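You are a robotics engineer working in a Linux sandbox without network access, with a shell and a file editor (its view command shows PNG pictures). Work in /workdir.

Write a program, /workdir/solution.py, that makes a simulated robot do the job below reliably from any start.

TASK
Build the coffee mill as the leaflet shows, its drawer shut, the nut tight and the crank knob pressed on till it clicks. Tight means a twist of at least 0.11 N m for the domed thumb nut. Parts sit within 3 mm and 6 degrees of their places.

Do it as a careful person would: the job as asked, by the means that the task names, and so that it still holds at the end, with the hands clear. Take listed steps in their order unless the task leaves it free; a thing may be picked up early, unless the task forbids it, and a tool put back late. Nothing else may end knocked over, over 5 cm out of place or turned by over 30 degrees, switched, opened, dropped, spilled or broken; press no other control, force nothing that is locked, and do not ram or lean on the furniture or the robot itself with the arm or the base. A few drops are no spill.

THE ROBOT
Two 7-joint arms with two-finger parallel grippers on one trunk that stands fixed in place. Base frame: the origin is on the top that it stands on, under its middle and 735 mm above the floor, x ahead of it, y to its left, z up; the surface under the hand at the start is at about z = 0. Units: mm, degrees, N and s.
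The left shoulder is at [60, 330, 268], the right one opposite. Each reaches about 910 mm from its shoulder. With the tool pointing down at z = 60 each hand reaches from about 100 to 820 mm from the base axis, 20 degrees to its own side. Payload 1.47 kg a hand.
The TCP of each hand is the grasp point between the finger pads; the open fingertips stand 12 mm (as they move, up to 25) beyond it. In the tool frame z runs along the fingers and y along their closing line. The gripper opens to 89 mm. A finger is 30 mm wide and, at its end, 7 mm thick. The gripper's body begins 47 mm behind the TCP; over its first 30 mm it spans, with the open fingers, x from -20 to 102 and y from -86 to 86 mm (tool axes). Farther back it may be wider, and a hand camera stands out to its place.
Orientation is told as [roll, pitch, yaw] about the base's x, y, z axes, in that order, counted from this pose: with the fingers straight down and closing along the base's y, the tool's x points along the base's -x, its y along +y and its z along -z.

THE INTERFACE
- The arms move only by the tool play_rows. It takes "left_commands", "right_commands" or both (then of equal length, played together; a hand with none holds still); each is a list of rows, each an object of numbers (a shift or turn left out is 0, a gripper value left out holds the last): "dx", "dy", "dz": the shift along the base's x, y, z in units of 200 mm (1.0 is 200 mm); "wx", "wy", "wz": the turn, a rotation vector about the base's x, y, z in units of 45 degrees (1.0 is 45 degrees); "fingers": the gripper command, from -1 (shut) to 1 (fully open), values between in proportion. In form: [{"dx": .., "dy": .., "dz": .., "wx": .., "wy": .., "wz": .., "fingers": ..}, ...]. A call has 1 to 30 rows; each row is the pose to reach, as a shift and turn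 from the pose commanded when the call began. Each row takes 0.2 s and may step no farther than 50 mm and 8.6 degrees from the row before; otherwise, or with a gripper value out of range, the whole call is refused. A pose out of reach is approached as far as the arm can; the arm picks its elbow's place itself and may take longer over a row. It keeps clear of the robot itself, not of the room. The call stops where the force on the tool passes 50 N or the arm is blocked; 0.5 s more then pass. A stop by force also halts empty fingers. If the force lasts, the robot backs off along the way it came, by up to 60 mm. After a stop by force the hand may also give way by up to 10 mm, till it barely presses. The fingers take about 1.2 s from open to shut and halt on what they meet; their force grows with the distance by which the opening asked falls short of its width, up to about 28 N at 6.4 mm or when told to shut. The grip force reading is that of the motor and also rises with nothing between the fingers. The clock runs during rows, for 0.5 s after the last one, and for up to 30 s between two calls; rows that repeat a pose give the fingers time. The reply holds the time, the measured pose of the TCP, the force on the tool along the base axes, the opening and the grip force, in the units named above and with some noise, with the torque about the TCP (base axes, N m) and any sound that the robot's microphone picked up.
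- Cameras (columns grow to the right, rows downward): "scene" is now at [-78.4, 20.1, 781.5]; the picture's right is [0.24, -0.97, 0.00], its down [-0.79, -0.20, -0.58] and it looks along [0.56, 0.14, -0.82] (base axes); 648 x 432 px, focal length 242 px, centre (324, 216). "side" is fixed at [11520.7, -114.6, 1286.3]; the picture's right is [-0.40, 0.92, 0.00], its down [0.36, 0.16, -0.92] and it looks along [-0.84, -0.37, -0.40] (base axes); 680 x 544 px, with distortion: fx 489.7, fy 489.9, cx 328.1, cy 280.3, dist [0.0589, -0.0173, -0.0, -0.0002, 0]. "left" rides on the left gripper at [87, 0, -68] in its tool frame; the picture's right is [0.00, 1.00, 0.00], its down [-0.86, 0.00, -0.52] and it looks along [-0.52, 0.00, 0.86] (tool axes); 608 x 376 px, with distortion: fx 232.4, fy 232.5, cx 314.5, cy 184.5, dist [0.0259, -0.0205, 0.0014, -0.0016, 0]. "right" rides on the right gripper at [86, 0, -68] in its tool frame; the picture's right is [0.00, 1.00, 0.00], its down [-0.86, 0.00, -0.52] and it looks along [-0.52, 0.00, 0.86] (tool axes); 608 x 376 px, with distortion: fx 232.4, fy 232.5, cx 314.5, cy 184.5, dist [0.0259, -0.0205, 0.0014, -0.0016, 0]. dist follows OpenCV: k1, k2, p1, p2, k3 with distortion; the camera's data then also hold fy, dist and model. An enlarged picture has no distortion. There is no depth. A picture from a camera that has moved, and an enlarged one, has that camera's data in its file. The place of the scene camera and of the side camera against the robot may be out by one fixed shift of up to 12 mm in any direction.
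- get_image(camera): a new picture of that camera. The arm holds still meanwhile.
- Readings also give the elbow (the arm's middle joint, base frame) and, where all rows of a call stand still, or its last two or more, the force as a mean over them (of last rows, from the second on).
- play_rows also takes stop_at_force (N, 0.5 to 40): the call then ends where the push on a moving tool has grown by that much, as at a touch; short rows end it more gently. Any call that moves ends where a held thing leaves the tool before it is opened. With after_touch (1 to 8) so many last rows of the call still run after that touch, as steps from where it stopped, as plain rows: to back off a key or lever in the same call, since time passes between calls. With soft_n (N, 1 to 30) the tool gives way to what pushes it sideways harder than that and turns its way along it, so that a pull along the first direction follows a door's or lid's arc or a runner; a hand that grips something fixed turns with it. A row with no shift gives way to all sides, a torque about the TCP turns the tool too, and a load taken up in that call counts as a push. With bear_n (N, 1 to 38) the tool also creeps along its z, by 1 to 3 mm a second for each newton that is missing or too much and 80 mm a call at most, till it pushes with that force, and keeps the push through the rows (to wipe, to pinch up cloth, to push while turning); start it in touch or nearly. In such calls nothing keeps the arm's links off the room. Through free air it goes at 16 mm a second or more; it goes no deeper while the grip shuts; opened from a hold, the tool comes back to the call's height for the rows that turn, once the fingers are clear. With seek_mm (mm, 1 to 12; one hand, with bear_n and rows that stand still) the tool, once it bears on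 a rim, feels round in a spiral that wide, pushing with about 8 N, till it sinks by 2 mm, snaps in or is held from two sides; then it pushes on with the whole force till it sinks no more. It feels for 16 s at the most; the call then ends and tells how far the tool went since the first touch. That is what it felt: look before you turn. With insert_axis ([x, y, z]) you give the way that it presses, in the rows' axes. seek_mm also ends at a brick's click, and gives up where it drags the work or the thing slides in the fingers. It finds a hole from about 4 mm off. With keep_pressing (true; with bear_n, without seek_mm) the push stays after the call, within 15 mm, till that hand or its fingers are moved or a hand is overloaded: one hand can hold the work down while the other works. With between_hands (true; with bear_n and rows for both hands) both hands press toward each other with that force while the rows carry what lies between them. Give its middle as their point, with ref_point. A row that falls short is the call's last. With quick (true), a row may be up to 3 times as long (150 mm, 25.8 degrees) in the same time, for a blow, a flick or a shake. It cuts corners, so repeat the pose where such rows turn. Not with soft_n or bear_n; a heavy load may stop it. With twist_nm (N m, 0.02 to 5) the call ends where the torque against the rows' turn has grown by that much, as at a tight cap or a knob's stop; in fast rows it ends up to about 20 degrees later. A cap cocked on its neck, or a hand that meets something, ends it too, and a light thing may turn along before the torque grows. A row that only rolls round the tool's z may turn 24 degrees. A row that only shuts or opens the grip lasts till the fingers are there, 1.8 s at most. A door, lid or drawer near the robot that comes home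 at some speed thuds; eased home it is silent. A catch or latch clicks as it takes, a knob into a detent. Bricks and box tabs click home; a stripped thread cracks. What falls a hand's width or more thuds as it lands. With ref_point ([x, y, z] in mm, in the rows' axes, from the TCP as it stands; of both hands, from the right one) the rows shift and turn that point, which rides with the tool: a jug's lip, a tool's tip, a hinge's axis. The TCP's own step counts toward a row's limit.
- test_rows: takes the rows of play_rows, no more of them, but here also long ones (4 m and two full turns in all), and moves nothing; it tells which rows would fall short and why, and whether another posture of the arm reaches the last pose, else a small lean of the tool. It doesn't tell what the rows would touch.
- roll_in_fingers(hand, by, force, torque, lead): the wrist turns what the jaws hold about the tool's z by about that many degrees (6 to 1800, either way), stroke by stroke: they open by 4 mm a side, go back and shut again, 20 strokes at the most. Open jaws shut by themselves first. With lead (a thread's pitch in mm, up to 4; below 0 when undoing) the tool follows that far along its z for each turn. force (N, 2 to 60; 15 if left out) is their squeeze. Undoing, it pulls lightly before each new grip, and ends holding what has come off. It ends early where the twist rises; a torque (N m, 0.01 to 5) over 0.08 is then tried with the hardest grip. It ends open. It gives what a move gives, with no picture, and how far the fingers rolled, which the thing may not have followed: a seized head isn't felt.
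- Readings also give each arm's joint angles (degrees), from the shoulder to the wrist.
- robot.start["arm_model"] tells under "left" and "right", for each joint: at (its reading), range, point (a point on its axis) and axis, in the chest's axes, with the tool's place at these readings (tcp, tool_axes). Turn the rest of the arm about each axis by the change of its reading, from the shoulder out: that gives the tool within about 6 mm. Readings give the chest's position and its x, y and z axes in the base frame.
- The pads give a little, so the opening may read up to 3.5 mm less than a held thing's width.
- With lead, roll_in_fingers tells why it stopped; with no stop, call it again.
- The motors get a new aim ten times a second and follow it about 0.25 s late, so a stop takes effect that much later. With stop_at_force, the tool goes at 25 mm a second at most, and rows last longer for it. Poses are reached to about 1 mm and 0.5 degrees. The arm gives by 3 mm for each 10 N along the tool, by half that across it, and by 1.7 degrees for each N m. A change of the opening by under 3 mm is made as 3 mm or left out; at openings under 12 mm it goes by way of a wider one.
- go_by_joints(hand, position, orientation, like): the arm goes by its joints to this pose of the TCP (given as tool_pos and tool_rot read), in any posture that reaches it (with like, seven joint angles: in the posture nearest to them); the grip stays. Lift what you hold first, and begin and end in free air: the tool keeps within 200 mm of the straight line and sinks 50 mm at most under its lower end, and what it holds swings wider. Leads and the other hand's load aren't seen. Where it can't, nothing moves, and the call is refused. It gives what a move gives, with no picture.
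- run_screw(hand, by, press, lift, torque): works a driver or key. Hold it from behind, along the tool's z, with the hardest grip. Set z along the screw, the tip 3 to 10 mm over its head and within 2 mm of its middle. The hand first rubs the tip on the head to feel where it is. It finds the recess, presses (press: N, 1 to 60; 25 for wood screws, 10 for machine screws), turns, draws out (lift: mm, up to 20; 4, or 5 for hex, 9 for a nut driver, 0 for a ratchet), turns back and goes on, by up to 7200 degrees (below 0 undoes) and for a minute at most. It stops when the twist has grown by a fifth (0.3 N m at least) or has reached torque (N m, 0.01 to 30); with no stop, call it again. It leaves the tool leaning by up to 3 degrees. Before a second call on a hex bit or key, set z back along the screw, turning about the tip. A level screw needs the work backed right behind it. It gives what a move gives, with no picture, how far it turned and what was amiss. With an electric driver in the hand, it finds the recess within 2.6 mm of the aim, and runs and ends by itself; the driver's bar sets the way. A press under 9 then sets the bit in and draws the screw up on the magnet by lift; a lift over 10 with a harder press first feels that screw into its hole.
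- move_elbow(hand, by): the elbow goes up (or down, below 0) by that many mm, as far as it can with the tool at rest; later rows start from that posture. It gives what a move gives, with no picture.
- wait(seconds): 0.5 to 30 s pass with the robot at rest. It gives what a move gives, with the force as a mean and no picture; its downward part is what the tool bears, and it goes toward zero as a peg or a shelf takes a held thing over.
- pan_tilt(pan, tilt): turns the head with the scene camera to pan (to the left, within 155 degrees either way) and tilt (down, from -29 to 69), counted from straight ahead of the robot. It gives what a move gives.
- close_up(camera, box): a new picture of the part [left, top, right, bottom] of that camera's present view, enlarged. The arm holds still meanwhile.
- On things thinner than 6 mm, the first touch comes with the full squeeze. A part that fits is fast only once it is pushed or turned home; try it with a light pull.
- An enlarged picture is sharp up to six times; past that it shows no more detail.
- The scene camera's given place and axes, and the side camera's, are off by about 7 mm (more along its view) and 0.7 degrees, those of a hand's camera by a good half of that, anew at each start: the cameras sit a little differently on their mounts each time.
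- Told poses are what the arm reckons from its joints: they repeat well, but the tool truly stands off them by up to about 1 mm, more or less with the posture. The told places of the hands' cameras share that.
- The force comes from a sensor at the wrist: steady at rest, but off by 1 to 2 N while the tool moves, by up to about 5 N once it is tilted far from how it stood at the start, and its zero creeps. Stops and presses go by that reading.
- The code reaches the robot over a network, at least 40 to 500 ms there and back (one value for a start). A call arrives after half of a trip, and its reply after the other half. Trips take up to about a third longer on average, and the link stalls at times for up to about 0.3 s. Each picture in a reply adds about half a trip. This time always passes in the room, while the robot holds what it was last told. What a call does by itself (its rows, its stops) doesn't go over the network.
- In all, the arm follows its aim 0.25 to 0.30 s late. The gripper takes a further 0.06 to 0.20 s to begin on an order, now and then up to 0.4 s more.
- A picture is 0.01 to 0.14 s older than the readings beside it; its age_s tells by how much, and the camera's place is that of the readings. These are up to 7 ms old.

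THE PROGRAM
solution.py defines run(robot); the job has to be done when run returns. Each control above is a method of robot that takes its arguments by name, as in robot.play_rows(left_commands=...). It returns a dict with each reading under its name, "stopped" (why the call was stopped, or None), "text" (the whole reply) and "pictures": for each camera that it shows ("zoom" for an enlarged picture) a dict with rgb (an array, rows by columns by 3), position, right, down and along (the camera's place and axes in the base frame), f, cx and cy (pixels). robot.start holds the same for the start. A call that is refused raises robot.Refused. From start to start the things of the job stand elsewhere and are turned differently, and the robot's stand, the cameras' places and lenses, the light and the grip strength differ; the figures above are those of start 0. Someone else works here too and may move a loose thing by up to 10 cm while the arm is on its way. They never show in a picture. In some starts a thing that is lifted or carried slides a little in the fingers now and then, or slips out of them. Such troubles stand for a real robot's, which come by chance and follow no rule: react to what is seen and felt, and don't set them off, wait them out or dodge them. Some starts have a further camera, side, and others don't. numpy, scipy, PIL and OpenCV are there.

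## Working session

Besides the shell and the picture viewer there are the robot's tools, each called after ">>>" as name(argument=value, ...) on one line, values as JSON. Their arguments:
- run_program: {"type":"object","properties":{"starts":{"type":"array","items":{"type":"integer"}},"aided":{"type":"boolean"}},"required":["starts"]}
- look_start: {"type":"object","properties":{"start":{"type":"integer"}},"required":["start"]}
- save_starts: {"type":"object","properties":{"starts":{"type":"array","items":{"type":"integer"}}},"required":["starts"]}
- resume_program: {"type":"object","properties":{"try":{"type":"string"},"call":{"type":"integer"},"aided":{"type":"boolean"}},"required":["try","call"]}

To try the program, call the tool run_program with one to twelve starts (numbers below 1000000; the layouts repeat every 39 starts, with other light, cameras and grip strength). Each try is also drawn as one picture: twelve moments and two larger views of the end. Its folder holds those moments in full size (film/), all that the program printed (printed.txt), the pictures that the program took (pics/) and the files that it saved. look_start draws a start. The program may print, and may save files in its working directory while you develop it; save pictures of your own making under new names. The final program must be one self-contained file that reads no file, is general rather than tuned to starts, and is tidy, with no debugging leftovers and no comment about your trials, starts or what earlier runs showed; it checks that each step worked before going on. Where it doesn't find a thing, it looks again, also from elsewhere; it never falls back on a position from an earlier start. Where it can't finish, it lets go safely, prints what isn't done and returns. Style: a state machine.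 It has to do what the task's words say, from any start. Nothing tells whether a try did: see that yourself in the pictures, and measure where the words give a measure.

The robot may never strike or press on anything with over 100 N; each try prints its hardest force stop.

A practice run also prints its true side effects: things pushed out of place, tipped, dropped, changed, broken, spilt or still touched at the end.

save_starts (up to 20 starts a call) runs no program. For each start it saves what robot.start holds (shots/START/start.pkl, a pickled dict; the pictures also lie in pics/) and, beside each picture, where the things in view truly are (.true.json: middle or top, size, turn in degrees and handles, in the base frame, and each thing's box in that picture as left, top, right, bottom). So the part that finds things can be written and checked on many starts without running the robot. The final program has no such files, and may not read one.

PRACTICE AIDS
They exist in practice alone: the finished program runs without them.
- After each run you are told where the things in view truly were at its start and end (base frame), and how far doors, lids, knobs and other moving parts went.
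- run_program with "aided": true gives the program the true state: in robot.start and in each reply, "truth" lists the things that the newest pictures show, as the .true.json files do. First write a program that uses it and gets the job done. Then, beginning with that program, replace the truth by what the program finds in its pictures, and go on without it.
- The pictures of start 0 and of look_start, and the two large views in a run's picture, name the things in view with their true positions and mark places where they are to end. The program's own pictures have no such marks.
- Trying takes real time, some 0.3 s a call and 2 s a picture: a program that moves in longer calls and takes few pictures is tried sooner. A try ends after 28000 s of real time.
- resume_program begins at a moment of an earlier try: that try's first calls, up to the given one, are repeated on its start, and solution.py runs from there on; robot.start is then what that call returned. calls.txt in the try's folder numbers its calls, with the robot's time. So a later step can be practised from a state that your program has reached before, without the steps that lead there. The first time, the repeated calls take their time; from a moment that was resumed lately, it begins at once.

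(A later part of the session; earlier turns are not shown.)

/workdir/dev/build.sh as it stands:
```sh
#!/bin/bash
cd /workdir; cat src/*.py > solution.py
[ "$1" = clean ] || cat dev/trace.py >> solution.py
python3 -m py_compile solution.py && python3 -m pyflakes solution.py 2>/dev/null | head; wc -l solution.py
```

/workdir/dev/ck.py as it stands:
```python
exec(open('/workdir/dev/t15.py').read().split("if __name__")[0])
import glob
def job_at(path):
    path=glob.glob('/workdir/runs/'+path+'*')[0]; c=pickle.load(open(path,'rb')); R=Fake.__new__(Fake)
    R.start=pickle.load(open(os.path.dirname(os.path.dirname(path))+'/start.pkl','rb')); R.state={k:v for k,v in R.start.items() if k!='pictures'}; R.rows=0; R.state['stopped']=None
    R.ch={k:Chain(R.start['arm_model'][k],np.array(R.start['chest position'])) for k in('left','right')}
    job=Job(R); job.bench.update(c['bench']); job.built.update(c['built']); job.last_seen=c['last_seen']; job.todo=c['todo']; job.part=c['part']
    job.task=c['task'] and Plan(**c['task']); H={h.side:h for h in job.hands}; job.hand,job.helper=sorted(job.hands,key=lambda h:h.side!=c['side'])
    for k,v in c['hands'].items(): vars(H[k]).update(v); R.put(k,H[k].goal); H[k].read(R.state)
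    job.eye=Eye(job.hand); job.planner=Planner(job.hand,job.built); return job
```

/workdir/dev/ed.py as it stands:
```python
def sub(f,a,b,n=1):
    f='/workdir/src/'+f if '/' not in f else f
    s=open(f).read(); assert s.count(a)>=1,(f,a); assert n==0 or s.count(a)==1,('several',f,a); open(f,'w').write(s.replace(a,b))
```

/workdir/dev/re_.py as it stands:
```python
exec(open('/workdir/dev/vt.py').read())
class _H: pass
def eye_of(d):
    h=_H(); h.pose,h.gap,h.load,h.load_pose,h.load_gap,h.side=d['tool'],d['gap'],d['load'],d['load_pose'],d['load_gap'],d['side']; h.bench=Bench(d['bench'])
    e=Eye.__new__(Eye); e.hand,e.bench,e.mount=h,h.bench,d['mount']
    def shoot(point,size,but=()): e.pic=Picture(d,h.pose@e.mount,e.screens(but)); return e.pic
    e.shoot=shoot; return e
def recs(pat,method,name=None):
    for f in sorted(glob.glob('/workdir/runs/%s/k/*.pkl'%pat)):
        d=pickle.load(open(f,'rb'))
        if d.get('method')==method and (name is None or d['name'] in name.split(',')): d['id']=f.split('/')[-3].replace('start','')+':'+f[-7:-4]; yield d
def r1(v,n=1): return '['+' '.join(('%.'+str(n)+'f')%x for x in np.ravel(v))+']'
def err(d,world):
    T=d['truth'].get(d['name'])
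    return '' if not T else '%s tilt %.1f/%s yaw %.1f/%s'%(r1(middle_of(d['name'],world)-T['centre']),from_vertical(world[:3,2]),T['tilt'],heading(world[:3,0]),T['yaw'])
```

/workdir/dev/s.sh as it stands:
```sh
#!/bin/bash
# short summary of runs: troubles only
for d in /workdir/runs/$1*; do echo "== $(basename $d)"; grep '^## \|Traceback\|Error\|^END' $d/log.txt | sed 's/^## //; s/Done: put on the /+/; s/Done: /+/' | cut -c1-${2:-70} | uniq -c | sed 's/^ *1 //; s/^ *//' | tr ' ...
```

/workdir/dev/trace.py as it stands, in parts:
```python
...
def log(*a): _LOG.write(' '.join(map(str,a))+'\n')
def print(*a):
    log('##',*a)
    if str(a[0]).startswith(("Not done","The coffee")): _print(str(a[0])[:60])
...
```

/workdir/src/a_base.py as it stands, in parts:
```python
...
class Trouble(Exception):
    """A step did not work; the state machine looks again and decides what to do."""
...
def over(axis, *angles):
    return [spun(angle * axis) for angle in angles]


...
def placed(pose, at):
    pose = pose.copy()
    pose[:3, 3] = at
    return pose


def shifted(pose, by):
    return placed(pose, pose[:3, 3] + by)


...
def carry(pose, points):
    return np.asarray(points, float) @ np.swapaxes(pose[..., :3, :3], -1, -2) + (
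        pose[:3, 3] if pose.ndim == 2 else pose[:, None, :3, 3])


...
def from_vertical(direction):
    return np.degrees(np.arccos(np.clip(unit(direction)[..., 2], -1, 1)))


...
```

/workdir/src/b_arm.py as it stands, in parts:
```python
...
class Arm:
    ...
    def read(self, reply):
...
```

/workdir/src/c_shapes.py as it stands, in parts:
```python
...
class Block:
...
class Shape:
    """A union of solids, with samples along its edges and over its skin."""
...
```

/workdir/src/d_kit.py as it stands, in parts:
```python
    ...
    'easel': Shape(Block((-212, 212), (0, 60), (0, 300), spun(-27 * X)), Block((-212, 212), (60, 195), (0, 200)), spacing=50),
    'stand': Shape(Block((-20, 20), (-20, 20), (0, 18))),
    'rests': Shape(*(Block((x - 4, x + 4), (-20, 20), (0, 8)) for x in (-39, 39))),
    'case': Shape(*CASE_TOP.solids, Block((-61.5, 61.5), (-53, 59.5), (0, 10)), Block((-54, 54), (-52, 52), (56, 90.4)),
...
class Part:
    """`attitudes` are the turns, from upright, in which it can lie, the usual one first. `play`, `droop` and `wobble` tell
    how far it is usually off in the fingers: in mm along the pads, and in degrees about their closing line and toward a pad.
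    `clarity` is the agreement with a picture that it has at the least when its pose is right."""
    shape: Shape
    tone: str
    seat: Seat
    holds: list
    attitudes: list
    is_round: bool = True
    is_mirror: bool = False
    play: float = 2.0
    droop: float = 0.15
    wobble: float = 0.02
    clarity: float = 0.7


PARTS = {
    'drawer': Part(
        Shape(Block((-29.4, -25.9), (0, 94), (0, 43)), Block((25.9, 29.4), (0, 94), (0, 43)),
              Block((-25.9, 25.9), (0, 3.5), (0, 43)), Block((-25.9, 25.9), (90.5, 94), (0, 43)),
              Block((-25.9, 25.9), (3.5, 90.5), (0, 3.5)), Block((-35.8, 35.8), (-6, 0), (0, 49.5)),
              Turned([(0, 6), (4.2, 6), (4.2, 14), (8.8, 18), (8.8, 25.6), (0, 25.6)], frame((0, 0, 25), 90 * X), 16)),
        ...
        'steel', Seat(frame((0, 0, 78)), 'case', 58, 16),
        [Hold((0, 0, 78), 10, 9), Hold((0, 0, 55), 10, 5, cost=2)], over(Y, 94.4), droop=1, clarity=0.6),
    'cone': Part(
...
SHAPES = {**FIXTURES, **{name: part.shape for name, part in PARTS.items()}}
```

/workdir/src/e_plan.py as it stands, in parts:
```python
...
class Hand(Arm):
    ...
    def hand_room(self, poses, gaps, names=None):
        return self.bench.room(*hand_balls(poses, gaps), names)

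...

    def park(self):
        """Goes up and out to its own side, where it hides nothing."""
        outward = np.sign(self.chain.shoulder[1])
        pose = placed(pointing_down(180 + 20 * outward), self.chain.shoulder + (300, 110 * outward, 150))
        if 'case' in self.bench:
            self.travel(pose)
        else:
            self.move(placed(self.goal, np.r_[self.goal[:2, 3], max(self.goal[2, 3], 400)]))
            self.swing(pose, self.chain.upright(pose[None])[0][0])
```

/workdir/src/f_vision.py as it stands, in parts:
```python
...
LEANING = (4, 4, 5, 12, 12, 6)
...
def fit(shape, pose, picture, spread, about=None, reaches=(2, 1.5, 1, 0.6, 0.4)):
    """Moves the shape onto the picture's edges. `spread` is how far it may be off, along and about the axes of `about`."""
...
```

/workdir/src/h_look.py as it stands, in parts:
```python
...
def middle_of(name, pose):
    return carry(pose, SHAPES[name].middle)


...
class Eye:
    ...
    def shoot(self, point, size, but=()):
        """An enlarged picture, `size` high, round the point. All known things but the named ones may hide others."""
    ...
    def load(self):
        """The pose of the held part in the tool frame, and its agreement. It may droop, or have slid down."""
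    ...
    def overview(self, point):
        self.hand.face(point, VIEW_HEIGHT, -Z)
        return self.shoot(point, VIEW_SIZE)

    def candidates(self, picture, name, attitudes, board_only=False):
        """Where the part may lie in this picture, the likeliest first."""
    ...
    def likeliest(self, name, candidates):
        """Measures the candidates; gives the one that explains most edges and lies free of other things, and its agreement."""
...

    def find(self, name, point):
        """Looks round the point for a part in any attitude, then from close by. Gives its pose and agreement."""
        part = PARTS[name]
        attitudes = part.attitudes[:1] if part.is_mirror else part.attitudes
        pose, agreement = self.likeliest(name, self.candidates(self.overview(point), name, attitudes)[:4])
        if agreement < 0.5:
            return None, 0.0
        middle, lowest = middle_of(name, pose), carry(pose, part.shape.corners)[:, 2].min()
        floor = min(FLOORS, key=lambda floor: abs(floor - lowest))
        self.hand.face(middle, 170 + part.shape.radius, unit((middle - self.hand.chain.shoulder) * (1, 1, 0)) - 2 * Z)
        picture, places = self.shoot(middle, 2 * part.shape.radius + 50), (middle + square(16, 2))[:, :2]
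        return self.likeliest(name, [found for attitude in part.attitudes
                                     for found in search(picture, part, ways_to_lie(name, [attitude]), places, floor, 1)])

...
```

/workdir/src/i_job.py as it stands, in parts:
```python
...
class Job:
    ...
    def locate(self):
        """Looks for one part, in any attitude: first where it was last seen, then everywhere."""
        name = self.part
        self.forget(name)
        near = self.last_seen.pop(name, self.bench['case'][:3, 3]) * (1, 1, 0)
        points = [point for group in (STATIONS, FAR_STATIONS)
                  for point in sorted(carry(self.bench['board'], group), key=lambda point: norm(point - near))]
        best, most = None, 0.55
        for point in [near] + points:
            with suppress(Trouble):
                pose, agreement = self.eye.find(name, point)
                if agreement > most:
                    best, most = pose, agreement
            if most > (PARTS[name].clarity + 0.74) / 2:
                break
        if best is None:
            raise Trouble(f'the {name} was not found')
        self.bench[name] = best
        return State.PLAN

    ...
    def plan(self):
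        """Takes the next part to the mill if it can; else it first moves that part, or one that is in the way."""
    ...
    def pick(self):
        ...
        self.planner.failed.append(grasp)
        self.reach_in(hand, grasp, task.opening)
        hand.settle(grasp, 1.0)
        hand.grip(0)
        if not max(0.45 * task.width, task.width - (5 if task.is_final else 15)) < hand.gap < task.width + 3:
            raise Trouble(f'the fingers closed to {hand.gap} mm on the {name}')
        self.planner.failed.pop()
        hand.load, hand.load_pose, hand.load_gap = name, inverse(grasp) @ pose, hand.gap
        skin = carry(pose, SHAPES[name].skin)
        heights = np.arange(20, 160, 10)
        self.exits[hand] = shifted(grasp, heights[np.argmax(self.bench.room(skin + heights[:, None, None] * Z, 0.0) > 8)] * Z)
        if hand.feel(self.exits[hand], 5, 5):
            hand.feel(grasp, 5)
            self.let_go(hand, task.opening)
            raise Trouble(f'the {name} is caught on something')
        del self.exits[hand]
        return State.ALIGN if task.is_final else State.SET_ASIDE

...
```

```bash
cd /workdir; cat > /tmp/e.py <<'E'
exec(open('/workdir/dev/ed.py').read())
sub('d_kit.py',"""    'stand': Shape(Block((-20, 20), (-20, 20), (0, 18))),
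""","""    'stand': Shape(*(Block((-20, 4.5), (4.5, 20), (0, 18), side) for side in over(Z, 0, 90, 180, 270))),
""")
sub('d_kit.py',"over(Y, 94.4), droop=1","over(Y, 94.4, 0), droop=1")
sub('d_kit.py',"""    clarity: float = 0.7

""","""    clarity: float = 0.7

    @property
    def leanings(self):
        \"\"\"The turns in which it may lean on something.\"\"\"
        return over(Y, 25, 50, 70, 115, 140) if self.is_round else over(X, 30, 60, -30, -60) + over(Y, 30, 60, -30, -60)

""")
sub('h_look.py','''    def find(self, name, point):
        """Looks round the point for a part in any attitude, then from close by. Gives its pose and agreement."""
        part = PARTS[name]
        attitudes = part.attitudes[:1] if part.is_mirror else part.attitudes
        pose, agreement = self.likeliest(name, self.candidates(self.overview(point), name, attitudes)[:4])
''','''    def find(self, name, point, may_lean):
        """Looks round the point for a part in any attitude, then from close by. Gives its pose and agreement."""
        part = PARTS[name]
        attitudes = part.attitudes + may_lean * part.leanings
        pose, agreement = self.likeliest(name, self.candidates(self.overview(point), name, attitudes[:1] if part.is_mirror else attitudes)[:4])
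''')
sub('h_look.py','''        return self.likeliest(name, [found for attitude in part.attitudes
''','''        return self.likeliest(name, [found for attitude in attitudes
''')
sub('i_job.py','''        for point in [near] + points:
            with suppress(Trouble):
                pose, agreement = self.eye.find(name, point)
''','''        for point, may_lean in [(near, False), (near, True)] + [(point, self.attempts > 2) for point in points]:
            with suppress(Trouble):
                pose, agreement = self.eye.find(name, point, may_lean)
''')
sub('i_job.py','''        if best is None:
            raise Trouble(f'the {name} was not found')
''','''        if best is None:
            self.attempts += 2
            raise Trouble(f'the {name} was not found')
''')
sub('i_job.py','''        skin = carry(pose, SHAPES[name].skin)
        heights = np.arange(20, 160, 10)
        self.exits[hand] = shifted(grasp, heights[np.argmax(self.bench.room(skin + heights[:, None, None] * Z, 0.0) > 8)] * Z)
''','''        self.exits[hand] = hand.lifted(grasp)
''')
sub('e_plan.py','''    def park(self):
''','''    def lifted(self, pose):
        """The lowest tool pose straight above this one where the load is clear of things, or as clear as the hand allows."""
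        poses = np.array([shifted(pose, height * Z) for height in range(20, 160, 10)])
        room = self.bench.room(carry(poses @ self.load_pose, SHAPES[self.load].skin), 0.0)
        is_free = np.cumprod((self.hand_room(poses, self.gap) > 1) & (room > -3))
        return poses[np.argmax(np.where(is_free, np.minimum(room, 8), -np.inf))]

    def park(self):
''')
E
python3 /tmp/e.py; dev/build.sh
cat > /tmp/t.py <<'E'
exec(open('/workdir/dev/re_.py').read())
import time
for s,name,ns in ((7,'drawer',None),(12,'lid',None),(13,'spindle',None)):
    L=open(f'/workdir/runs/039_start{s}/log.txt').read(); L=L[L.rfind('TEST DROP'):]
    ns=[int(l.split()[0][1:]) for l in L.split('\n') if ' candidates ' in l][:2]
    for n in ns:
        d=pickle.load(open(f'/workdir/runs/039_start{s}/k/{n:03d}.pkl','rb')); e=eye_of(d); p=e.shoot(0,0); t=time.time()
        part=PARTS[name]; C=e.candidates(p,name,part.attitudes+part.leanings)
        print(s,n,'%.0fs'%(time.time()-t),d['truth'].get(name,{}).get('centre'),d['truth'].get(name,{}).get('tilt'))
        for m,P in C[:4]:
            F=fit(part.shape,P,p,LEANING,reaches=(4,3,2,1.5,1,.6,.4))
            print('   %.2f'%m,r1(middle_of(name,P),0),'t%.0f'%from_vertical(P[:3,2]),'-> %.2f'%p.agreement(part.shape,F),r1(middle_of(name,F),0),'t%.0f'%from_vertical(F[:3,2]),'room %.0f'%e.bench.room(carry(F,part.shape.skin),0.0))
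        pickle.dump((C[0][1],fit(part.shape,C[0][1],p,LEANING,reaches=(4,3,2,1.5,1,.6,.4))),open(f'/tmp/lean{s}_{n}.pkl','wb'))
E
python3 /tmp/t.py
```

```text
2029 solution.py
7 23 44s [497.0, -263.0, 63.0] 62
   0.64 [502 -263 65] t60 -> 0.76 [501 -263 64] t62 room 2
   0.52 [511 -236 45] t90 -> 0.56 [512 -239 46] t85 room 2
   0.52 [502 -251 73] t60 -> 0.49 [501 -251 74] t59 room 1
   0.30 [509 -210 143] t90 -> 0.53 [511 -212 147] t91 room 10
7 27 46s [497.0, -263.0, 63.0] 62
   0.61 [502 -263 65] t60 -> 0.75 [500 -263 65] t62 room 3
   0.51 [490 -263 65] t60 -> 0.56 [489 -262 67] t62 room 3
   0.50 [508 -254 73] t60 -> 0.52 [510 -254 72] t60 room -2
   0.32 [367 -395 36] t90 -> 0.51 [366 -396 36] t95 room -4
12 127 12s [707.0, -29.0, 48.0] 51
   0.42 [707 -18 49] t50 -> 0.72 [706 -16 47] t43 room -28
   0.40 [707 -36 50] t115 -> 0.55 [705 -35 50] t115 room -17
   0.38 [707 -30 49] t50 -> 0.85 [708 -28 46] t51 room -6
   0.30 [782 -399 28] t25 -> 0.44 [782 -399 29] t26 room 1
12 128 16s [707.0, -29.0, 48.0] 51
   0.46 [767 -378 55] t70 -> 0.50 [766 -377 55] t71 room -2
   0.46 [758 -366 50] t115 -> 0.60 [759 -364 49] t116 room 1
   0.45 [872 -378 55] t70 -> 0.52 [876 -377 57] t70 room -1
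   0.40 [962 -387 46] t70 -> 0.36 [963 -382 45] t72 room 1
13 45 18s [473.0, -141.0, 71.0] 0
   0.77 [473 -141 72] t0 -> 0.77 [473 -141 71] t2 room -0
   0.43 [689 -381 17] t94 -> 0.48 [689 -382 19] t93 room -1
   0.43 [680 -360 58] t140 -> 0.46 [680 -360 60] t138 room 0
   0.38 [434 -399 8] t94 -> 0.26 [434 -399 9] t93 room -1
13 49 20s [473.0, -141.0, 71.0] 0
   0.39 [473 -141 72] t0 -> 0.83 [474 -141 71] t1 room -0
   0.39 [470 -135 58] t140 -> 0.64 [470 -132 59] t143 room -3
   0.39 [491 -372 52] t50 -> 0.46 [492 -373 52] t49 room -1
   0.36 [461 -399 8] t94 -> 0.28 [461 -401 9] t95 room 1
```

```bash
cd /workdir; ls runs/039_start7/c | head -20 | tr '\n' ' '; cat > /tmp/t.py <<'E'
exec(open('/workdir/dev/ck.py').read())
import time
for s,c,name,n in ((7,'0074_LOCATE','drawer',23),(13,'0170_LOCATE','spindle',45),(12,'0587_LOCATE','lid',127)):
    job=job_at(f'039_start{s}/c/{c}'); job.bench[name]=pickle.load(open(f'/tmp/lean{s}_{n}.pkl','rb'))[1]
    if s==12:
        job.bench[name]=placed(job.bench[name],job.bench[name][:3,3]+np.array([708,-28,46])-middle_of(name,job.bench[name]))
    t=time.time()
    try:
        st=job.plan(); T=job.task; G=job.bench[T.name]@T.grasp; Q=T.place@T.grasp
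        print(s,st,T.name,T.is_final,T.width,T.blockers,from_vertical(-G[:3,2]),from_vertical(-Q[:3,2]),from_vertical(T.place[:3,2]),time.time()-t)
    except Trouble as e: print(s,e)
E
python3 /tmp/t.py
```

```text
0000_FIND_BOARD.pkl 0006_FIND_CASE.pkl 0012_SURVEY.pkl 0021_CHOOSE.pkl 0021_LOCATE.pkl 0021_PLAN.pkl 0044_PICK.pkl 0044_PLAN.pkl 0054_ALIGN.pkl 0058_RECOVER.pkl 0059_CHECK.pkl 0074_CHOOSE.pkl 0074_LOCATE.pkl 0074_PLAN.pkl 0074_RECOVER.pkl 0151_CHOOSE.pkl 0151_LOCATE.pkl 0151_PLAN.pkl 0151_RECOVER.pkl 0228_CHOOSE.pkl 7 State.PICK drawer False 59 [] 52.08889682969311 10.000000000324942 8.103207011311657e-05 4.302756309509277
13 State.PICK spindle True 10 [] 1.5666099281678054 8.103207011311657e-05 8.103207011311657e-05 18.011252403259277
12 no grasp was found for the lid
```

>>> run_program(starts=[46,50,51,52,54,55,56,57,59,60,61,62], aided=true)

```text
start 46: the program ran to its end; ended at 1082 s after 479 calls; force stops 0; side effects: none; picture: runs/040_start46/film.png
truly, at the start (base frame, mm): grounds drawer middle [253.0, -213.0, 34.0], turned 39.0 degrees; mill spindle middle [385.0, -108.0, 73.0], turned 0.0 degrees; cone burr middle [424.0, -106.0, 22.0], turned 3.0 degrees; ring burr middle [465.0, -369.0, 24.0], turned 109.0 degrees; bean hopper middle [693.0, -125.0, 31.0], turned -65.0 degrees; copper hopper lid middle [881.0, -93.0, 21.0], turned 92.0 degrees; setting ring middle [705.0, -253.0, 13.0], turned 151.0 degrees; mill crank middle [642.0, -344.0, 22.0], turned -138.0 degrees; domed thumb nut middle [873.0, -292.0, 19.0], turned 100.0 degrees; wooden crank knob middle [739.0, -341.0, 21.0], turned -12.0 degrees; coffee mill leaflet middle [545.0, 63.0, 142.0], turned 0.0 degrees; inlaid mill case middle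 [545.0, -152.0, 58.0], turned 0.0 degrees; coffee mill board middle [545.0, -108.0, 14.0], turned 0.0 degrees
truly, at the end (base frame, mm): grounds drawer middle [545.0, -171.0, 44.0], turned 0.0 degrees; mill spindle middle [545.0, -153.0, 134.0], turned 172.0 degrees; cone burr middle [545.0, -153.0, 103.0], turned -43.0 degrees; ring burr middle [545.0, -153.0, 102.0], turned 138.0 degrees; bean hopper middle [544.0, -153.0, 129.0], turned -60.0 degrees; copper hopper lid middle [544.0, -152.0, 157.0], turned 143.0 degrees; setting ring middle [544.0, -153.0, 173.0], turned 170.0 degrees; mill crank middle [583.0, -153.0, 191.0], turned 0.0 degrees; domed thumb nut middle [545.0, -153.0, 196.0], turned -136.0 degrees; wooden crank knob middle [623.0, -153.0, 204.0], turned 98.0 degrees
The coffee mill is built.

start 50: the program ran to its end; ended at 1101 s after 475 calls; force stops 0; side effects: none; picture: runs/040_start50/film.png
truly, at the start (base frame, mm): grounds drawer middle [414.0, -321.0, 34.0], turned -29.0 degrees; mill spindle middle [385.0, -108.0, 73.0], turned 0.0 degrees; cone burr middle [220.0, -108.0, 22.0], turned 173.0 degrees; ring burr middle [249.0, -246.0, 24.0], turned 10.0 degrees; bean hopper middle [715.0, -108.0, 31.0], turned 0.0 degrees; copper hopper lid middle [875.0, -109.0, 21.0], turned -124.0 degrees; setting ring middle [823.0, -317.0, 13.0], turned -78.0 degrees; mill crank middle [552.0, -298.0, 22.0], turned -77.0 degrees; domed thumb nut middle [617.0, -361.0, 19.0], turned 66.0 degrees; wooden crank knob middle [614.0, -259.0, 21.0], turned 33.0 degrees; coffee mill leaflet middle [545.0, 63.0, 142.0], turned 0.0 degrees; inlaid mill case middle [545.0, -152.0, 58.0], turned 0.0 degrees
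truly, at the end (base frame, mm): grounds drawer middle [545.0, -171.0, 44.0], turned 0.0 degrees; mill spindle middle [545.0, -153.0, 134.0], turned 172.0 degrees; cone burr middle [544.0, -153.0, 103.0], turned 134.0 degrees; ring burr middle [545.0, -153.0, 102.0], turned -135.0 degrees; bean hopper middle [543.0, -153.0, 129.0], turned 16.0 degrees; copper hopper lid middle [544.0, -153.0, 157.0], turned 172.0 degrees; setting ring middle [544.0, -153.0, 173.0], turned -40.0 degrees; mill crank middle [584.0, -152.0, 191.0], turned 1.0 degrees; domed thumb nut middle [545.0, -153.0, 196.0], turned -92.0 degrees; wooden crank knob middle [623.0, -152.0, 203.0], turned 132.0 degrees
The coffee mill is built.

start 51: the program ran to its end; ended at 1291 s after 557 calls; force stops 0; side effects: none; picture: runs/040_start51/film.png
truly, at the start (base frame, mm): grounds drawer middle [321.0, -280.0, 34.0], turned -23.0 degrees; mill spindle middle [385.0, -108.0, 73.0], turned 0.0 degrees; cone burr middle [438.0, -79.0, 22.0], turned -143.0 degrees; ring burr middle [506.0, -316.0, 24.0], turned -86.0 degrees; bean hopper middle [715.0, -108.0, 31.0], turned 0.0 degrees; copper hopper lid middle [878.0, -117.0, 21.0], turned -58.0 degrees; setting ring middle [748.0, -212.0, 13.0], turned 28.0 degrees; mill crank middle [656.0, -378.0, 22.0], turned -166.0 degrees; domed thumb nut middle [633.0, -273.0, 19.0], turned 117.0 degrees; wooden crank knob middle [577.0, -275.0, 21.0], turned -137.0 degrees; coffee mill leaflet middle [545.0, 63.0, 142.0], turned 0.0 degrees; inlaid mill case middle [545.0, -152.0, 58.0], turned 0.0 degrees; coffee mill board middle [545.0, -108.0, 14.0], turned 0.0 degrees
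truly, at the end (base frame, mm): grounds drawer middle [545.0, -170.0, 44.0], turned 0.0 degrees; mill spindle middle [544.0, -153.0, 133.0], turned 173.0 degrees; cone burr middle [545.0, -153.0, 103.0], turned -52.0 degrees; ring burr middle [545.0, -152.0, 102.0], turned -84.0 degrees; bean hopper middle [544.0, -152.0, 129.0], turned 14.0 degrees; copper hopper lid middle [544.0, -152.0, 157.0], turned -26.0 degrees; setting ring middle [544.0, -153.0, 173.0], turned 66.0 degrees; mill crank middle [583.0, -152.0, 191.0], turned 1.0 degrees; domed thumb nut middle [544.0, -153.0, 196.0], turned -177.0 degrees; wooden crank knob middle [622.0, -152.0, 204.0], turned 123.0 degrees
The coffee mill is built.

start 52: the program ran to its end; ended at 1040 s after 461 calls; force stops 0; side effects: none; picture: runs/040_start52/film.png
truly, at the start (base frame, mm): grounds drawer middle [476.0, -322.0, 34.0], turned 86.0 degrees; mill spindle middle [385.0, -108.0, 73.0], turned 0.0 degrees; cone burr middle [275.0, -130.0, 22.0], turned -112.0 degrees; ring burr middle [303.0, -284.0, 24.0], turned 102.0 degrees; bean hopper middle [698.0, -118.0, 31.0], turned 38.0 degrees; copper hopper lid middle [860.0, -79.0, 21.0], turned 115.0 degrees; setting ring middle [871.0, -186.0, 13.0], turned -172.0 degrees; mill crank middle [605.0, -277.0, 22.0], turned -127.0 degrees; domed thumb nut middle [773.0, -318.0, 19.0], turned 117.0 degrees; wooden crank knob middle [595.0, -373.0, 21.0], turned -10.0 degrees; coffee mill leaflet middle [545.0, 63.0, 142.0], turned 0.0 degrees; inlaid mill case middle [545.0, -152.0, 58.0], turned 0.0 degrees; coffee mill board middle [545.0, -108.0, 14.0], turned 0.0 degrees
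truly, at the end (base frame, mm): grounds drawer middle [545.0, -171.0, 44.0], turned 0.0 degrees; mill spindle middle [544.0, -153.0, 133.0], turned 172.0 degrees; cone burr middle [544.0, -153.0, 103.0], turned -135.0 degrees; ring burr middle [544.0, -153.0, 102.0], turned -24.0 degrees; bean hopper middle [544.0, -153.0, 129.0], turned 45.0 degrees; copper hopper lid middle [544.0, -153.0, 157.0], turned 38.0 degrees; setting ring middle [544.0, -153.0, 173.0], turned -129.0 degrees; mill crank middle [583.0, -153.0, 191.0], turned 0.0 degrees; domed thumb nut middle [544.0, -153.0, 196.0], turned -125.0 degrees; wooden crank knob middle [622.0, -153.0, 204.0], turned 81.0 degrees
The coffee mill is built.

start 54: the program ran to its end; ended at 1212 s after 572 calls; force stops 0; side effects: none; picture: runs/040_start54/film.png
truly, at the start (base frame, mm): grounds drawer middle [723.0, 332.0, 34.0], turned -2.0 degrees; mill spindle middle [715.0, 108.0, 73.0], turned -180.0 degrees; cone burr middle [673.0, 134.0, 22.0], turned 132.0 degrees; ring burr middle [800.0, 279.0, 24.0], turned 104.0 degrees; bean hopper middle [385.0, 108.0, 31.0], turned -180.0 degrees; copper hopper lid middle [245.0, 94.0, 21.0], turned -150.0 degrees; setting ring middle [224.0, 353.0, 13.0], turned -137.0 degrees; mill crank middle [383.0, 241.0, 22.0], turned 90.0 degrees; domed thumb nut middle [194.0, 300.0, 19.0], turned -34.0 degrees; wooden crank knob middle [511.0, 346.0, 21.0], turned 61.0 degrees; coffee mill leaflet middle [555.0, -63.0, 142.0], turned 180.0 degrees; inlaid mill case middle [555.0, 152.0, 58.0], turned 180.0 degrees; coffee mill board middle [555.0, 108.0, 14.0], turned 180.0 degrees
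truly, at the end (base frame, mm): grounds drawer middle [554.0, 171.0, 44.0], turned -180.0 degrees; mill spindle middle [555.0, 154.0, 133.0], turned 171.0 degrees; cone burr middle [556.0, 154.0, 103.0], turned 55.0 degrees; bean hopper middle [556.0, 154.0, 129.0], turned -54.0 degrees; copper hopper lid middle [556.0, 154.0, 157.0], turned -117.0 degrees; setting ring middle [556.0, 154.0, 173.0], turned -83.0 degrees; mill crank middle [517.0, 154.0, 191.0], turned 179.0 degrees; domed thumb nut middle [555.0, 154.0, 196.0], turned 51.0 degrees; wooden crank knob middle [477.0, 155.0, 204.0], turned -92.0 degrees
The coffee mill is built.

start 55: the program ran to its end; ended at 1104 s after 531 calls; force stops 0; side effects: none; picture: runs/040_start55/film.png
truly, at the start (base frame, mm): grounds drawer middle [395.0, -317.0, 34.0], turned -111.0 degrees; mill spindle middle [385.0, -108.0, 73.0], turned 0.0 degrees; cone burr middle [241.0, -61.0, 22.0], turned 74.0 degrees; ring burr middle [189.0, -258.0, 24.0], turned 139.0 degrees; bean hopper middle [715.0, -108.0, 31.0], turned 0.0 degrees; copper hopper lid middle [835.0, -81.0, 21.0], turned -99.0 degrees; setting ring middle [810.0, -375.0, 13.0], turned -11.0 degrees; mill crank middle [559.0, -319.0, 22.0], turned 154.0 degrees; domed thumb nut middle [671.0, -321.0, 19.0], turned 72.0 degrees; wooden crank knob middle [735.0, -353.0, 21.0], turned 81.0 degrees; coffee mill leaflet middle [545.0, 63.0, 142.0], turned 0.0 degrees; inlaid mill case middle [545.0, -152.0, 58.0], turned 0.0 degrees; coffee mill board middle [545.0, -108.0, 14.0], turned 0.0 degrees
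truly, at the end (base frame, mm): grounds drawer middle [545.0, -170.0, 44.0], turned 0.0 degrees; mill spindle middle [545.0, -153.0, 133.0], turned 172.0 degrees; bean hopper middle [544.0, -153.0, 129.0], turned 6.0 degrees; copper hopper lid middle [544.0, -153.0, 157.0], turned -28.0 degrees; setting ring middle [544.0, -153.0, 173.0], turned 5.0 degrees; mill crank middle [583.0, -152.0, 191.0], turned 0.0 degrees; domed thumb nut middle [545.0, -153.0, 196.0], turned -166.0 degrees; wooden crank knob middle [623.0, -152.0, 204.0], turned 49.0 degrees
The coffee mill is built.

start 56: the program ran to its end; ended at 1154 s after 510 calls; force stops 0; side effects: none; picture: runs/040_start56/film.png
truly, at the start (base frame, mm): grounds drawer middle [265.0, -301.0, 34.0], turned -4.0 degrees; mill spindle middle [385.0, -108.0, 73.0], turned 0.0 degrees; cone burr middle [218.0, -116.0, 22.0], turned -154.0 degrees; ring burr middle [219.0, -178.0, 24.0], turned 160.0 degrees; bean hopper middle [680.0, -135.0, 31.0], turned -96.0 degrees; copper hopper lid middle [809.0, -138.0, 21.0], turned -140.0 degrees; setting ring middle [647.0, -277.0, 13.0], turned -143.0 degrees; mill crank middle [792.0, -286.0, 22.0], turned -121.0 degrees; domed thumb nut middle [500.0, -264.0, 19.0], turned 61.0 degrees; wooden crank knob middle [590.0, -336.0, 21.0], turned 74.0 degrees; coffee mill leaflet middle [545.0, 63.0, 142.0], turned 0.0 degrees; inlaid mill case middle [545.0, -152.0, 58.0], turned 0.0 degrees; coffee mill board middle [545.0, -108.0, 14.0], turned 0.0 degrees
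truly, at the end (base frame, mm): grounds drawer middle [546.0, -171.0, 44.0], turned 0.0 degrees; mill spindle middle [545.0, -153.0, 134.0], turned 172.0 degrees; cone burr middle [545.0, -154.0, 103.0], turned -180.0 degrees; ring burr middle [545.0, -153.0, 102.0], turned -10.0 degrees; bean hopper middle [544.0, -152.0, 129.0], turned -89.0 degrees; copper hopper lid middle [544.0, -153.0, 157.0], turned -173.0 degrees; setting ring middle [544.0, -153.0, 173.0], turned -129.0 degrees; mill crank middle [583.0, -153.0, 191.0], turned 0.0 degrees; domed thumb nut middle [545.0, -153.0, 196.0], turned 86.0 degrees; wooden crank knob middle [623.0, -153.0, 204.0], turned 44.0 degrees
The coffee mill is built.

start 57: the program ran to its end; ended at 1342 s after 639 calls; force stops 0; side effects: none; picture: runs/040_start57/film.png
truly, at the start (base frame, mm): grounds drawer middle [268.0, -273.0, 34.0], turned -93.0 degrees; mill spindle middle [385.0, -108.0, 73.0], turned 0.0 degrees; cone burr middle [205.0, -84.0, 22.0], turned -125.0 degrees; ring burr middle [357.0, -167.0, 24.0], turned -31.0 degrees; bean hopper middle [704.0, -138.0, 31.0], turned 5.0 degrees; copper hopper lid middle [888.0, -70.0, 21.0], turned -38.0 degrees; setting ring middle [644.0, -328.0, 13.0], turned -75.0 degrees; mill crank middle [430.0, -320.0, 22.0], turned 146.0 degrees; domed thumb nut middle [628.0, -383.0, 19.0], turned -180.0 degrees; wooden crank knob middle [769.0, -297.0, 21.0], turned 17.0 degrees; coffee mill leaflet middle [545.0, 63.0, 142.0], turned 0.0 degrees; inlaid mill case middle [545.0, -152.0, 58.0], turned 0.0 degrees; coffee mill board middle [545.0, -108.0, 14.0], turned 0.0 degrees
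truly, at the end (base frame, mm): grounds drawer middle [545.0, -171.0, 44.0], turned 0.0 degrees; mill spindle middle [546.0, -153.0, 134.0], turned -4.0 degrees; ring burr middle [546.0, -153.0, 102.0], turned -163.0 degrees; bean hopper middle [547.0, -152.0, 129.0], turned 19.0 degrees; copper hopper lid middle [547.0, -152.0, 157.0], turned 31.0 degrees; setting ring middle [547.0, -153.0, 173.0], turned -47.0 degrees; mill crank middle [506.0, -150.0, 187.0], turned 177.0 degrees; domed thumb nut middle [628.0, -383.0, 19.0], turned -180.0 degrees; wooden crank knob middle [769.0, -297.0, 21.0], turned 17.0 degrees
Not done: put on the nut; tighten the nut; put on the knob;

start 59: the program ran to its end; ended at 1138 s after 578 calls; force stops 0; side effects: none; picture: runs/040_start59/film.png
truly, at the start (base frame, mm): grounds drawer middle [607.0, 307.0, 34.0], turned -125.0 degrees; mill spindle middle [715.0, 108.0, 73.0], turned -180.0 degrees; cone burr middle [810.0, 66.0, 22.0], turned 121.0 degrees; ring burr middle [760.0, 314.0, 24.0], turned 100.0 degrees; bean hopper middle [406.0, 126.0, 31.0], turned 72.0 degrees; copper hopper lid middle [262.0, 106.0, 21.0], turned 11.0 degrees; setting ring middle [208.0, 217.0, 13.0], turned -136.0 degrees; mill crank middle [460.0, 335.0, 22.0], turned -21.0 degrees; domed thumb nut middle [276.0, 188.0, 19.0], turned -104.0 degrees; wooden crank knob middle [340.0, 313.0, 21.0], turned 60.0 degrees; coffee mill leaflet middle [555.0, -62.0, 142.0], turned -180.0 degrees; inlaid mill case middle [555.0, 152.0, 58.0], turned -180.0 degrees; coffee mill board middle [555.0, 108.0, 14.0], turned -180.0 degrees
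truly, at the end (base frame, mm): grounds drawer middle [554.0, 171.0, 44.0], turned -180.0 degrees; mill spindle middle [554.0, 153.0, 133.0], turned -175.0 degrees; cone burr middle [555.0, 152.0, 103.0], turned 72.0 degrees; ring burr middle [554.0, 153.0, 102.0], turned 163.0 degrees; bean hopper middle [555.0, 153.0, 129.0], turned -167.0 degrees; copper hopper lid middle [555.0, 153.0, 157.0], turned 38.0 degrees; setting ring middle [555.0, 153.0, 173.0], turned -37.0 degrees; mill crank middle [517.0, 144.0, 191.0], turned -167.0 degrees; domed thumb nut middle [554.0, 153.0, 196.0], turned -165.0 degrees; wooden crank knob middle [527.0, 194.0, 119.0], turned -53.0 degrees
Not done: click the knob home; turn the crank as the leaflet

start 60: the program ran to its end; ended at 204 s after 97 calls; force stops 0; side effects: none; picture: runs/040_start60/film.png
truly, at the start (base frame, mm): grounds drawer middle [699.0, 232.0, 34.0], turned 109.0 degrees; mill spindle middle [715.0, 108.0, 73.0], turned -180.0 degrees; cone burr middle [887.0, 95.0, 22.0], turned -139.0 degrees; ring burr middle [823.0, 334.0, 24.0], turned 60.0 degrees; bean hopper middle [404.0, 117.0, 31.0], turned 111.0 degrees; copper hopper lid middle [233.0, 40.0, 21.0], turned 171.0 degrees; setting ring middle [327.0, 308.0, 13.0], turned -57.0 degrees; mill crank middle [509.0, 354.0, 22.0], turned 52.0 degrees; domed thumb nut middle [271.0, 276.0, 19.0], turned 117.0 degrees; wooden crank knob middle [251.0, 196.0, 21.0], turned 162.0 degrees; coffee mill leaflet middle [555.0, -63.0, 142.0], turned 180.0 degrees; inlaid mill case middle [555.0, 152.0, 58.0], turned 180.0 degrees; coffee mill board middle [555.0, 108.0, 14.0], turned 180.0 degrees
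truly, at the end (base frame, mm): grounds drawer middle [703.0, 203.0, 34.0], turned 115.0 degrees; mill spindle middle [715.0, 108.0, 73.0], turned -180.0 degrees; cone burr middle [887.0, 95.0, 22.0], turned -139.0 degrees; ring burr middle [823.0, 334.0, 24.0], turned 60.0 degrees; bean hopper middle [404.0, 117.0, 31.0], turned 111.0 degrees; copper hopper lid middle [233.0, 40.0, 21.0], turned 171.0 degrees; setting ring middle [327.0, 308.0, 13.0], turned -57.0 degrees; mill crank middle [470.0, 307.0, 22.0], turned 28.0 degrees; domed thumb nut middle [271.0, 276.0, 19.0], turned 117.0 degrees; wooden crank knob middle [251.0, 196.0, 21.0], turned 162.0 degrees; inlaid mill case middle [555.0, 152.0, 58.0], turned 180.0 degrees; coffee mill board middle [555.0, 108.0, 14.0], turned -180.0 degrees; coffee mill leaflet middle [555.0, -63.0, 142.0], turned 180.0 degrees
Traceback (most recent call last):
  File "solution.py", line 2027, in run
    try: job.run(state)
         ~~~~~~~^^^^^^^
  File "solution.py", line 1439, in run
    state = getattr(self, state.name.lower())()
  File "solution.py", line 1992, in g
    out=f(self)
  File "solution.py", line 1899, in recover
    self.put_down()
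    ~~~~~~~~~~~~~^^
  File "solution.py", line 1908, in put_down
    self.set_aside(100)
    ~~~~~~~~~~~~~~^^^^^
TypeError: _state.<locals>.g() takes 1 positional argument but 2 were given

start 61: the program ran to its end; ended at 1164 s after 577 calls; force stops 0; side effects: none; picture: runs/040_start61/film.png
truly, at the start (base frame, mm): grounds drawer middle [707.0, 344.0, 34.0], turned 144.0 degrees; mill spindle middle [715.0, 108.0, 73.0], turned -180.0 degrees; cone burr middle [809.0, 63.0, 22.0], turned 146.0 degrees; ring burr middle [723.0, 162.0, 24.0], turned 124.0 degrees; bean hopper middle [416.0, 111.0, 31.0], turned -132.0 degrees; copper hopper lid middle [265.0, 40.0, 21.0], turned -63.0 degrees; setting ring middle [215.0, 295.0, 13.0], turned -3.0 degrees; mill crank middle [232.0, 311.0, 22.0], turned -44.0 degrees; domed thumb nut middle [455.0, 337.0, 19.0], turned 65.0 degrees; wooden crank knob middle [577.0, 310.0, 21.0], turned 28.0 degrees; coffee mill leaflet middle [555.0, -63.0, 142.0], turned -180.0 degrees; inlaid mill case middle [555.0, 152.0, 58.0], turned -180.0 degrees; coffee mill board middle [555.0, 108.0, 14.0], turned -180.0 degrees
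truly, at the end (base frame, mm): grounds drawer middle [555.0, 170.0, 44.0], turned 180.0 degrees; mill spindle middle [556.0, 153.0, 133.0], turned 171.0 degrees; cone burr middle [556.0, 153.0, 103.0], turned 92.0 degrees; ring burr middle [556.0, 152.0, 102.0], turned 115.0 degrees; bean hopper middle [556.0, 152.0, 129.0], turned -15.0 degrees; copper hopper lid middle [556.0, 153.0, 157.0], turned -15.0 degrees; setting ring middle [556.0, 153.0, 173.0], turned 72.0 degrees; mill crank middle [517.0, 154.0, 191.0], turned 179.0 degrees; domed thumb nut middle [555.0, 153.0, 196.0], turned -25.0 degrees; wooden crank knob middle [477.0, 154.0, 204.0], turned -65.0 degrees
The coffee mill is built.

start 62: the program ran to its end; ended at 1407 s after 662 calls; force stops 0; side effects: none; picture: runs/040_start62/film.png
truly, at the start (base frame, mm): grounds drawer middle [410.0, -380.0, 34.0], turned -135.0 degrees; mill spindle middle [385.0, -158.0, 73.0], turned 0.0 degrees; cone burr middle [250.0, -88.0, 22.0], turned 7.0 degrees; ring burr middle [213.0, -261.0, 24.0], turned -150.0 degrees; bean hopper middle [689.0, -149.0, 31.0], turned 2.0 degrees; copper hopper lid middle [828.0, -113.0, 21.0], turned -13.0 degrees; setting ring middle [748.0, -383.0, 13.0], turned -59.0 degrees; mill crank middle [746.0, -325.0, 26.0], turned 170.0 degrees; domed thumb nut middle [552.0, -407.0, 19.0], turned 113.0 degrees; wooden crank knob middle [593.0, -347.0, 21.0], turned 146.0 degrees; coffee mill leaflet middle [545.0, 13.0, 142.0], turned 0.0 degrees; inlaid mill case middle [545.0, -202.0, 58.0], turned 0.0 degrees; coffee mill board middle [545.0, -158.0, 14.0], turned 0.0 degrees
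truly, at the end (base frame, mm): grounds drawer middle [545.0, -221.0, 44.0], turned 0.0 degrees; mill spindle middle [546.0, -203.0, 133.0], turned -16.0 degrees; cone burr middle [546.0, -203.0, 103.0], turned -83.0 degrees; ring burr middle [545.0, -202.0, 102.0], turned -104.0 degrees; bean hopper middle [546.0, -203.0, 129.0], turned -11.0 degrees; copper hopper lid middle [546.0, -203.0, 157.0], turned -43.0 degrees; setting ring middle [546.0, -203.0, 173.0], turned -35.0 degrees; mill crank middle [746.0, -325.0, 26.0], turned 170.0 degrees; domed thumb nut middle [423.0, -259.0, 19.0], turned 158.0 degrees; wooden crank knob middle [663.0, -380.0, 21.0], turned -91.0 degrees
Not done: put on the crank; put on the nut; tighten the nut;
```

```bash
cd /workdir; dev/s.sh 040 90 | sed 's/Done: put in the drawer|Done: shut the drawer|Done: set in the spindle|/D,S,S|/; s/put in the drawer|shut the drawer|set in the spindle|/D,S,S|/; s/+cone burr|+ring burr|+hopper|+lid|+setting ring|/C..SR|/; s/tighten the nut|+knob|+click the knob home|+turn the crank as the leaflet shows|+see that the drawer is still shut|The coffee mill is built./OK/'
```

```text
== 040_start46
+put in the drawer|+shut the drawer|+set in the spindle|PICK: the cone is not as it was seen|C..SR|+crank|+nut|+OK|END t1081 real 2206 cpu 240|
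== 040_start50
+put in the drawer|+shut the drawer|+set in the spindle|C..SR|+crank|+nut|+OK|END t1101 real 2198 cpu 239|
== 040_start51
+put in the drawer|+shut the drawer|+set in the spindle|C..SR|+crank|+nut|+OK|END t1290 real 2370 cpu 262|
== 040_start52
+put in the drawer|+shut the drawer|+set in the spindle|C..SR|+crank|+nut|+OK|END t1040 real 2066 cpu 218|
== 040_start54
+put in the drawer|+shut the drawer|+set in the spindle|PICK: the cone slipped out of the fingers|+cone burr|CHECK: the ring burr has not gone home|PICK: the ring burr lies otherwise than it seemed|+ring burr|+hopper|+lid|+setting ring|+crank|+nut|+OK|END t1212 real 2423 cpu 323|
== 040_start55
+put in the drawer|+shut the drawer|+set in the spindle|C..SR|+crank|+nut|+OK|END t1104 real 2201 cpu 235|
== 040_start56
+put in the drawer|+shut the drawer|+set in the spindle|C..SR|+crank|+nut|+OK|END t1154 real 2210 cpu 234|
== 040_start57
LOCATE: the nut was not found|+put in the drawer|+shut the drawer|+set in the spindle|+cone burr|PICK: the ring burr slipped out of the fingers|+ring burr|+hopper|+lid|+setting ring|+crank|4 LOCATE: the nut was not found|Not done: put on the nut; tighten the nut; put on the knob; click the knob home; turn the |END t1342 real 2155 cpu 345|
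== 040_start59
+put in the drawer|+shut the drawer|+set in the spindle|C..SR|+crank|+nut|+tighten the nut|+knob|11 CLICK: the knob did not click|Not done: click the knob home; turn the crank as the leaflet shows; see that the drawer is|END t1138 real 2160 cpu 194|
== 040_start60
SET_ASIDE: the crank slipped out of the fingers|PICK: the fingers closed to 4.0 mm on the drawer|ALIGN: the drawer twisted in the fingers|Traceback (most recent call last):|TypeError: _state.<locals>.g() takes 1 positional argument but 2 were given|END t204 real 546 cpu 99|
== 040_start61
INSERT: the drawer caught 95 mm before its place|+put in the drawer|+shut the drawer|+set in the spindle|C..SR|+crank|+nut|+tighten the nut|2 PICK: the fingers met something on their way in|PICK: the knob lies otherwise than it seemed|+knob|+click the knob home|+turn the crank as the leaflet shows|+see that the drawer is still shut|The coffee mill is built.|END t1164 real 2273 cpu 233|
== 040_start62
+put in the drawer|+shut the drawer|+set in the spindle|C..SR|PICK: the crank is not as it was seen|10 PICK: the fingers met something on their way in|Not done: put on the crank; put on the nut; tighten the nut; put on the knob; click the kn|END t1406 real 2242 cpu 406|
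```

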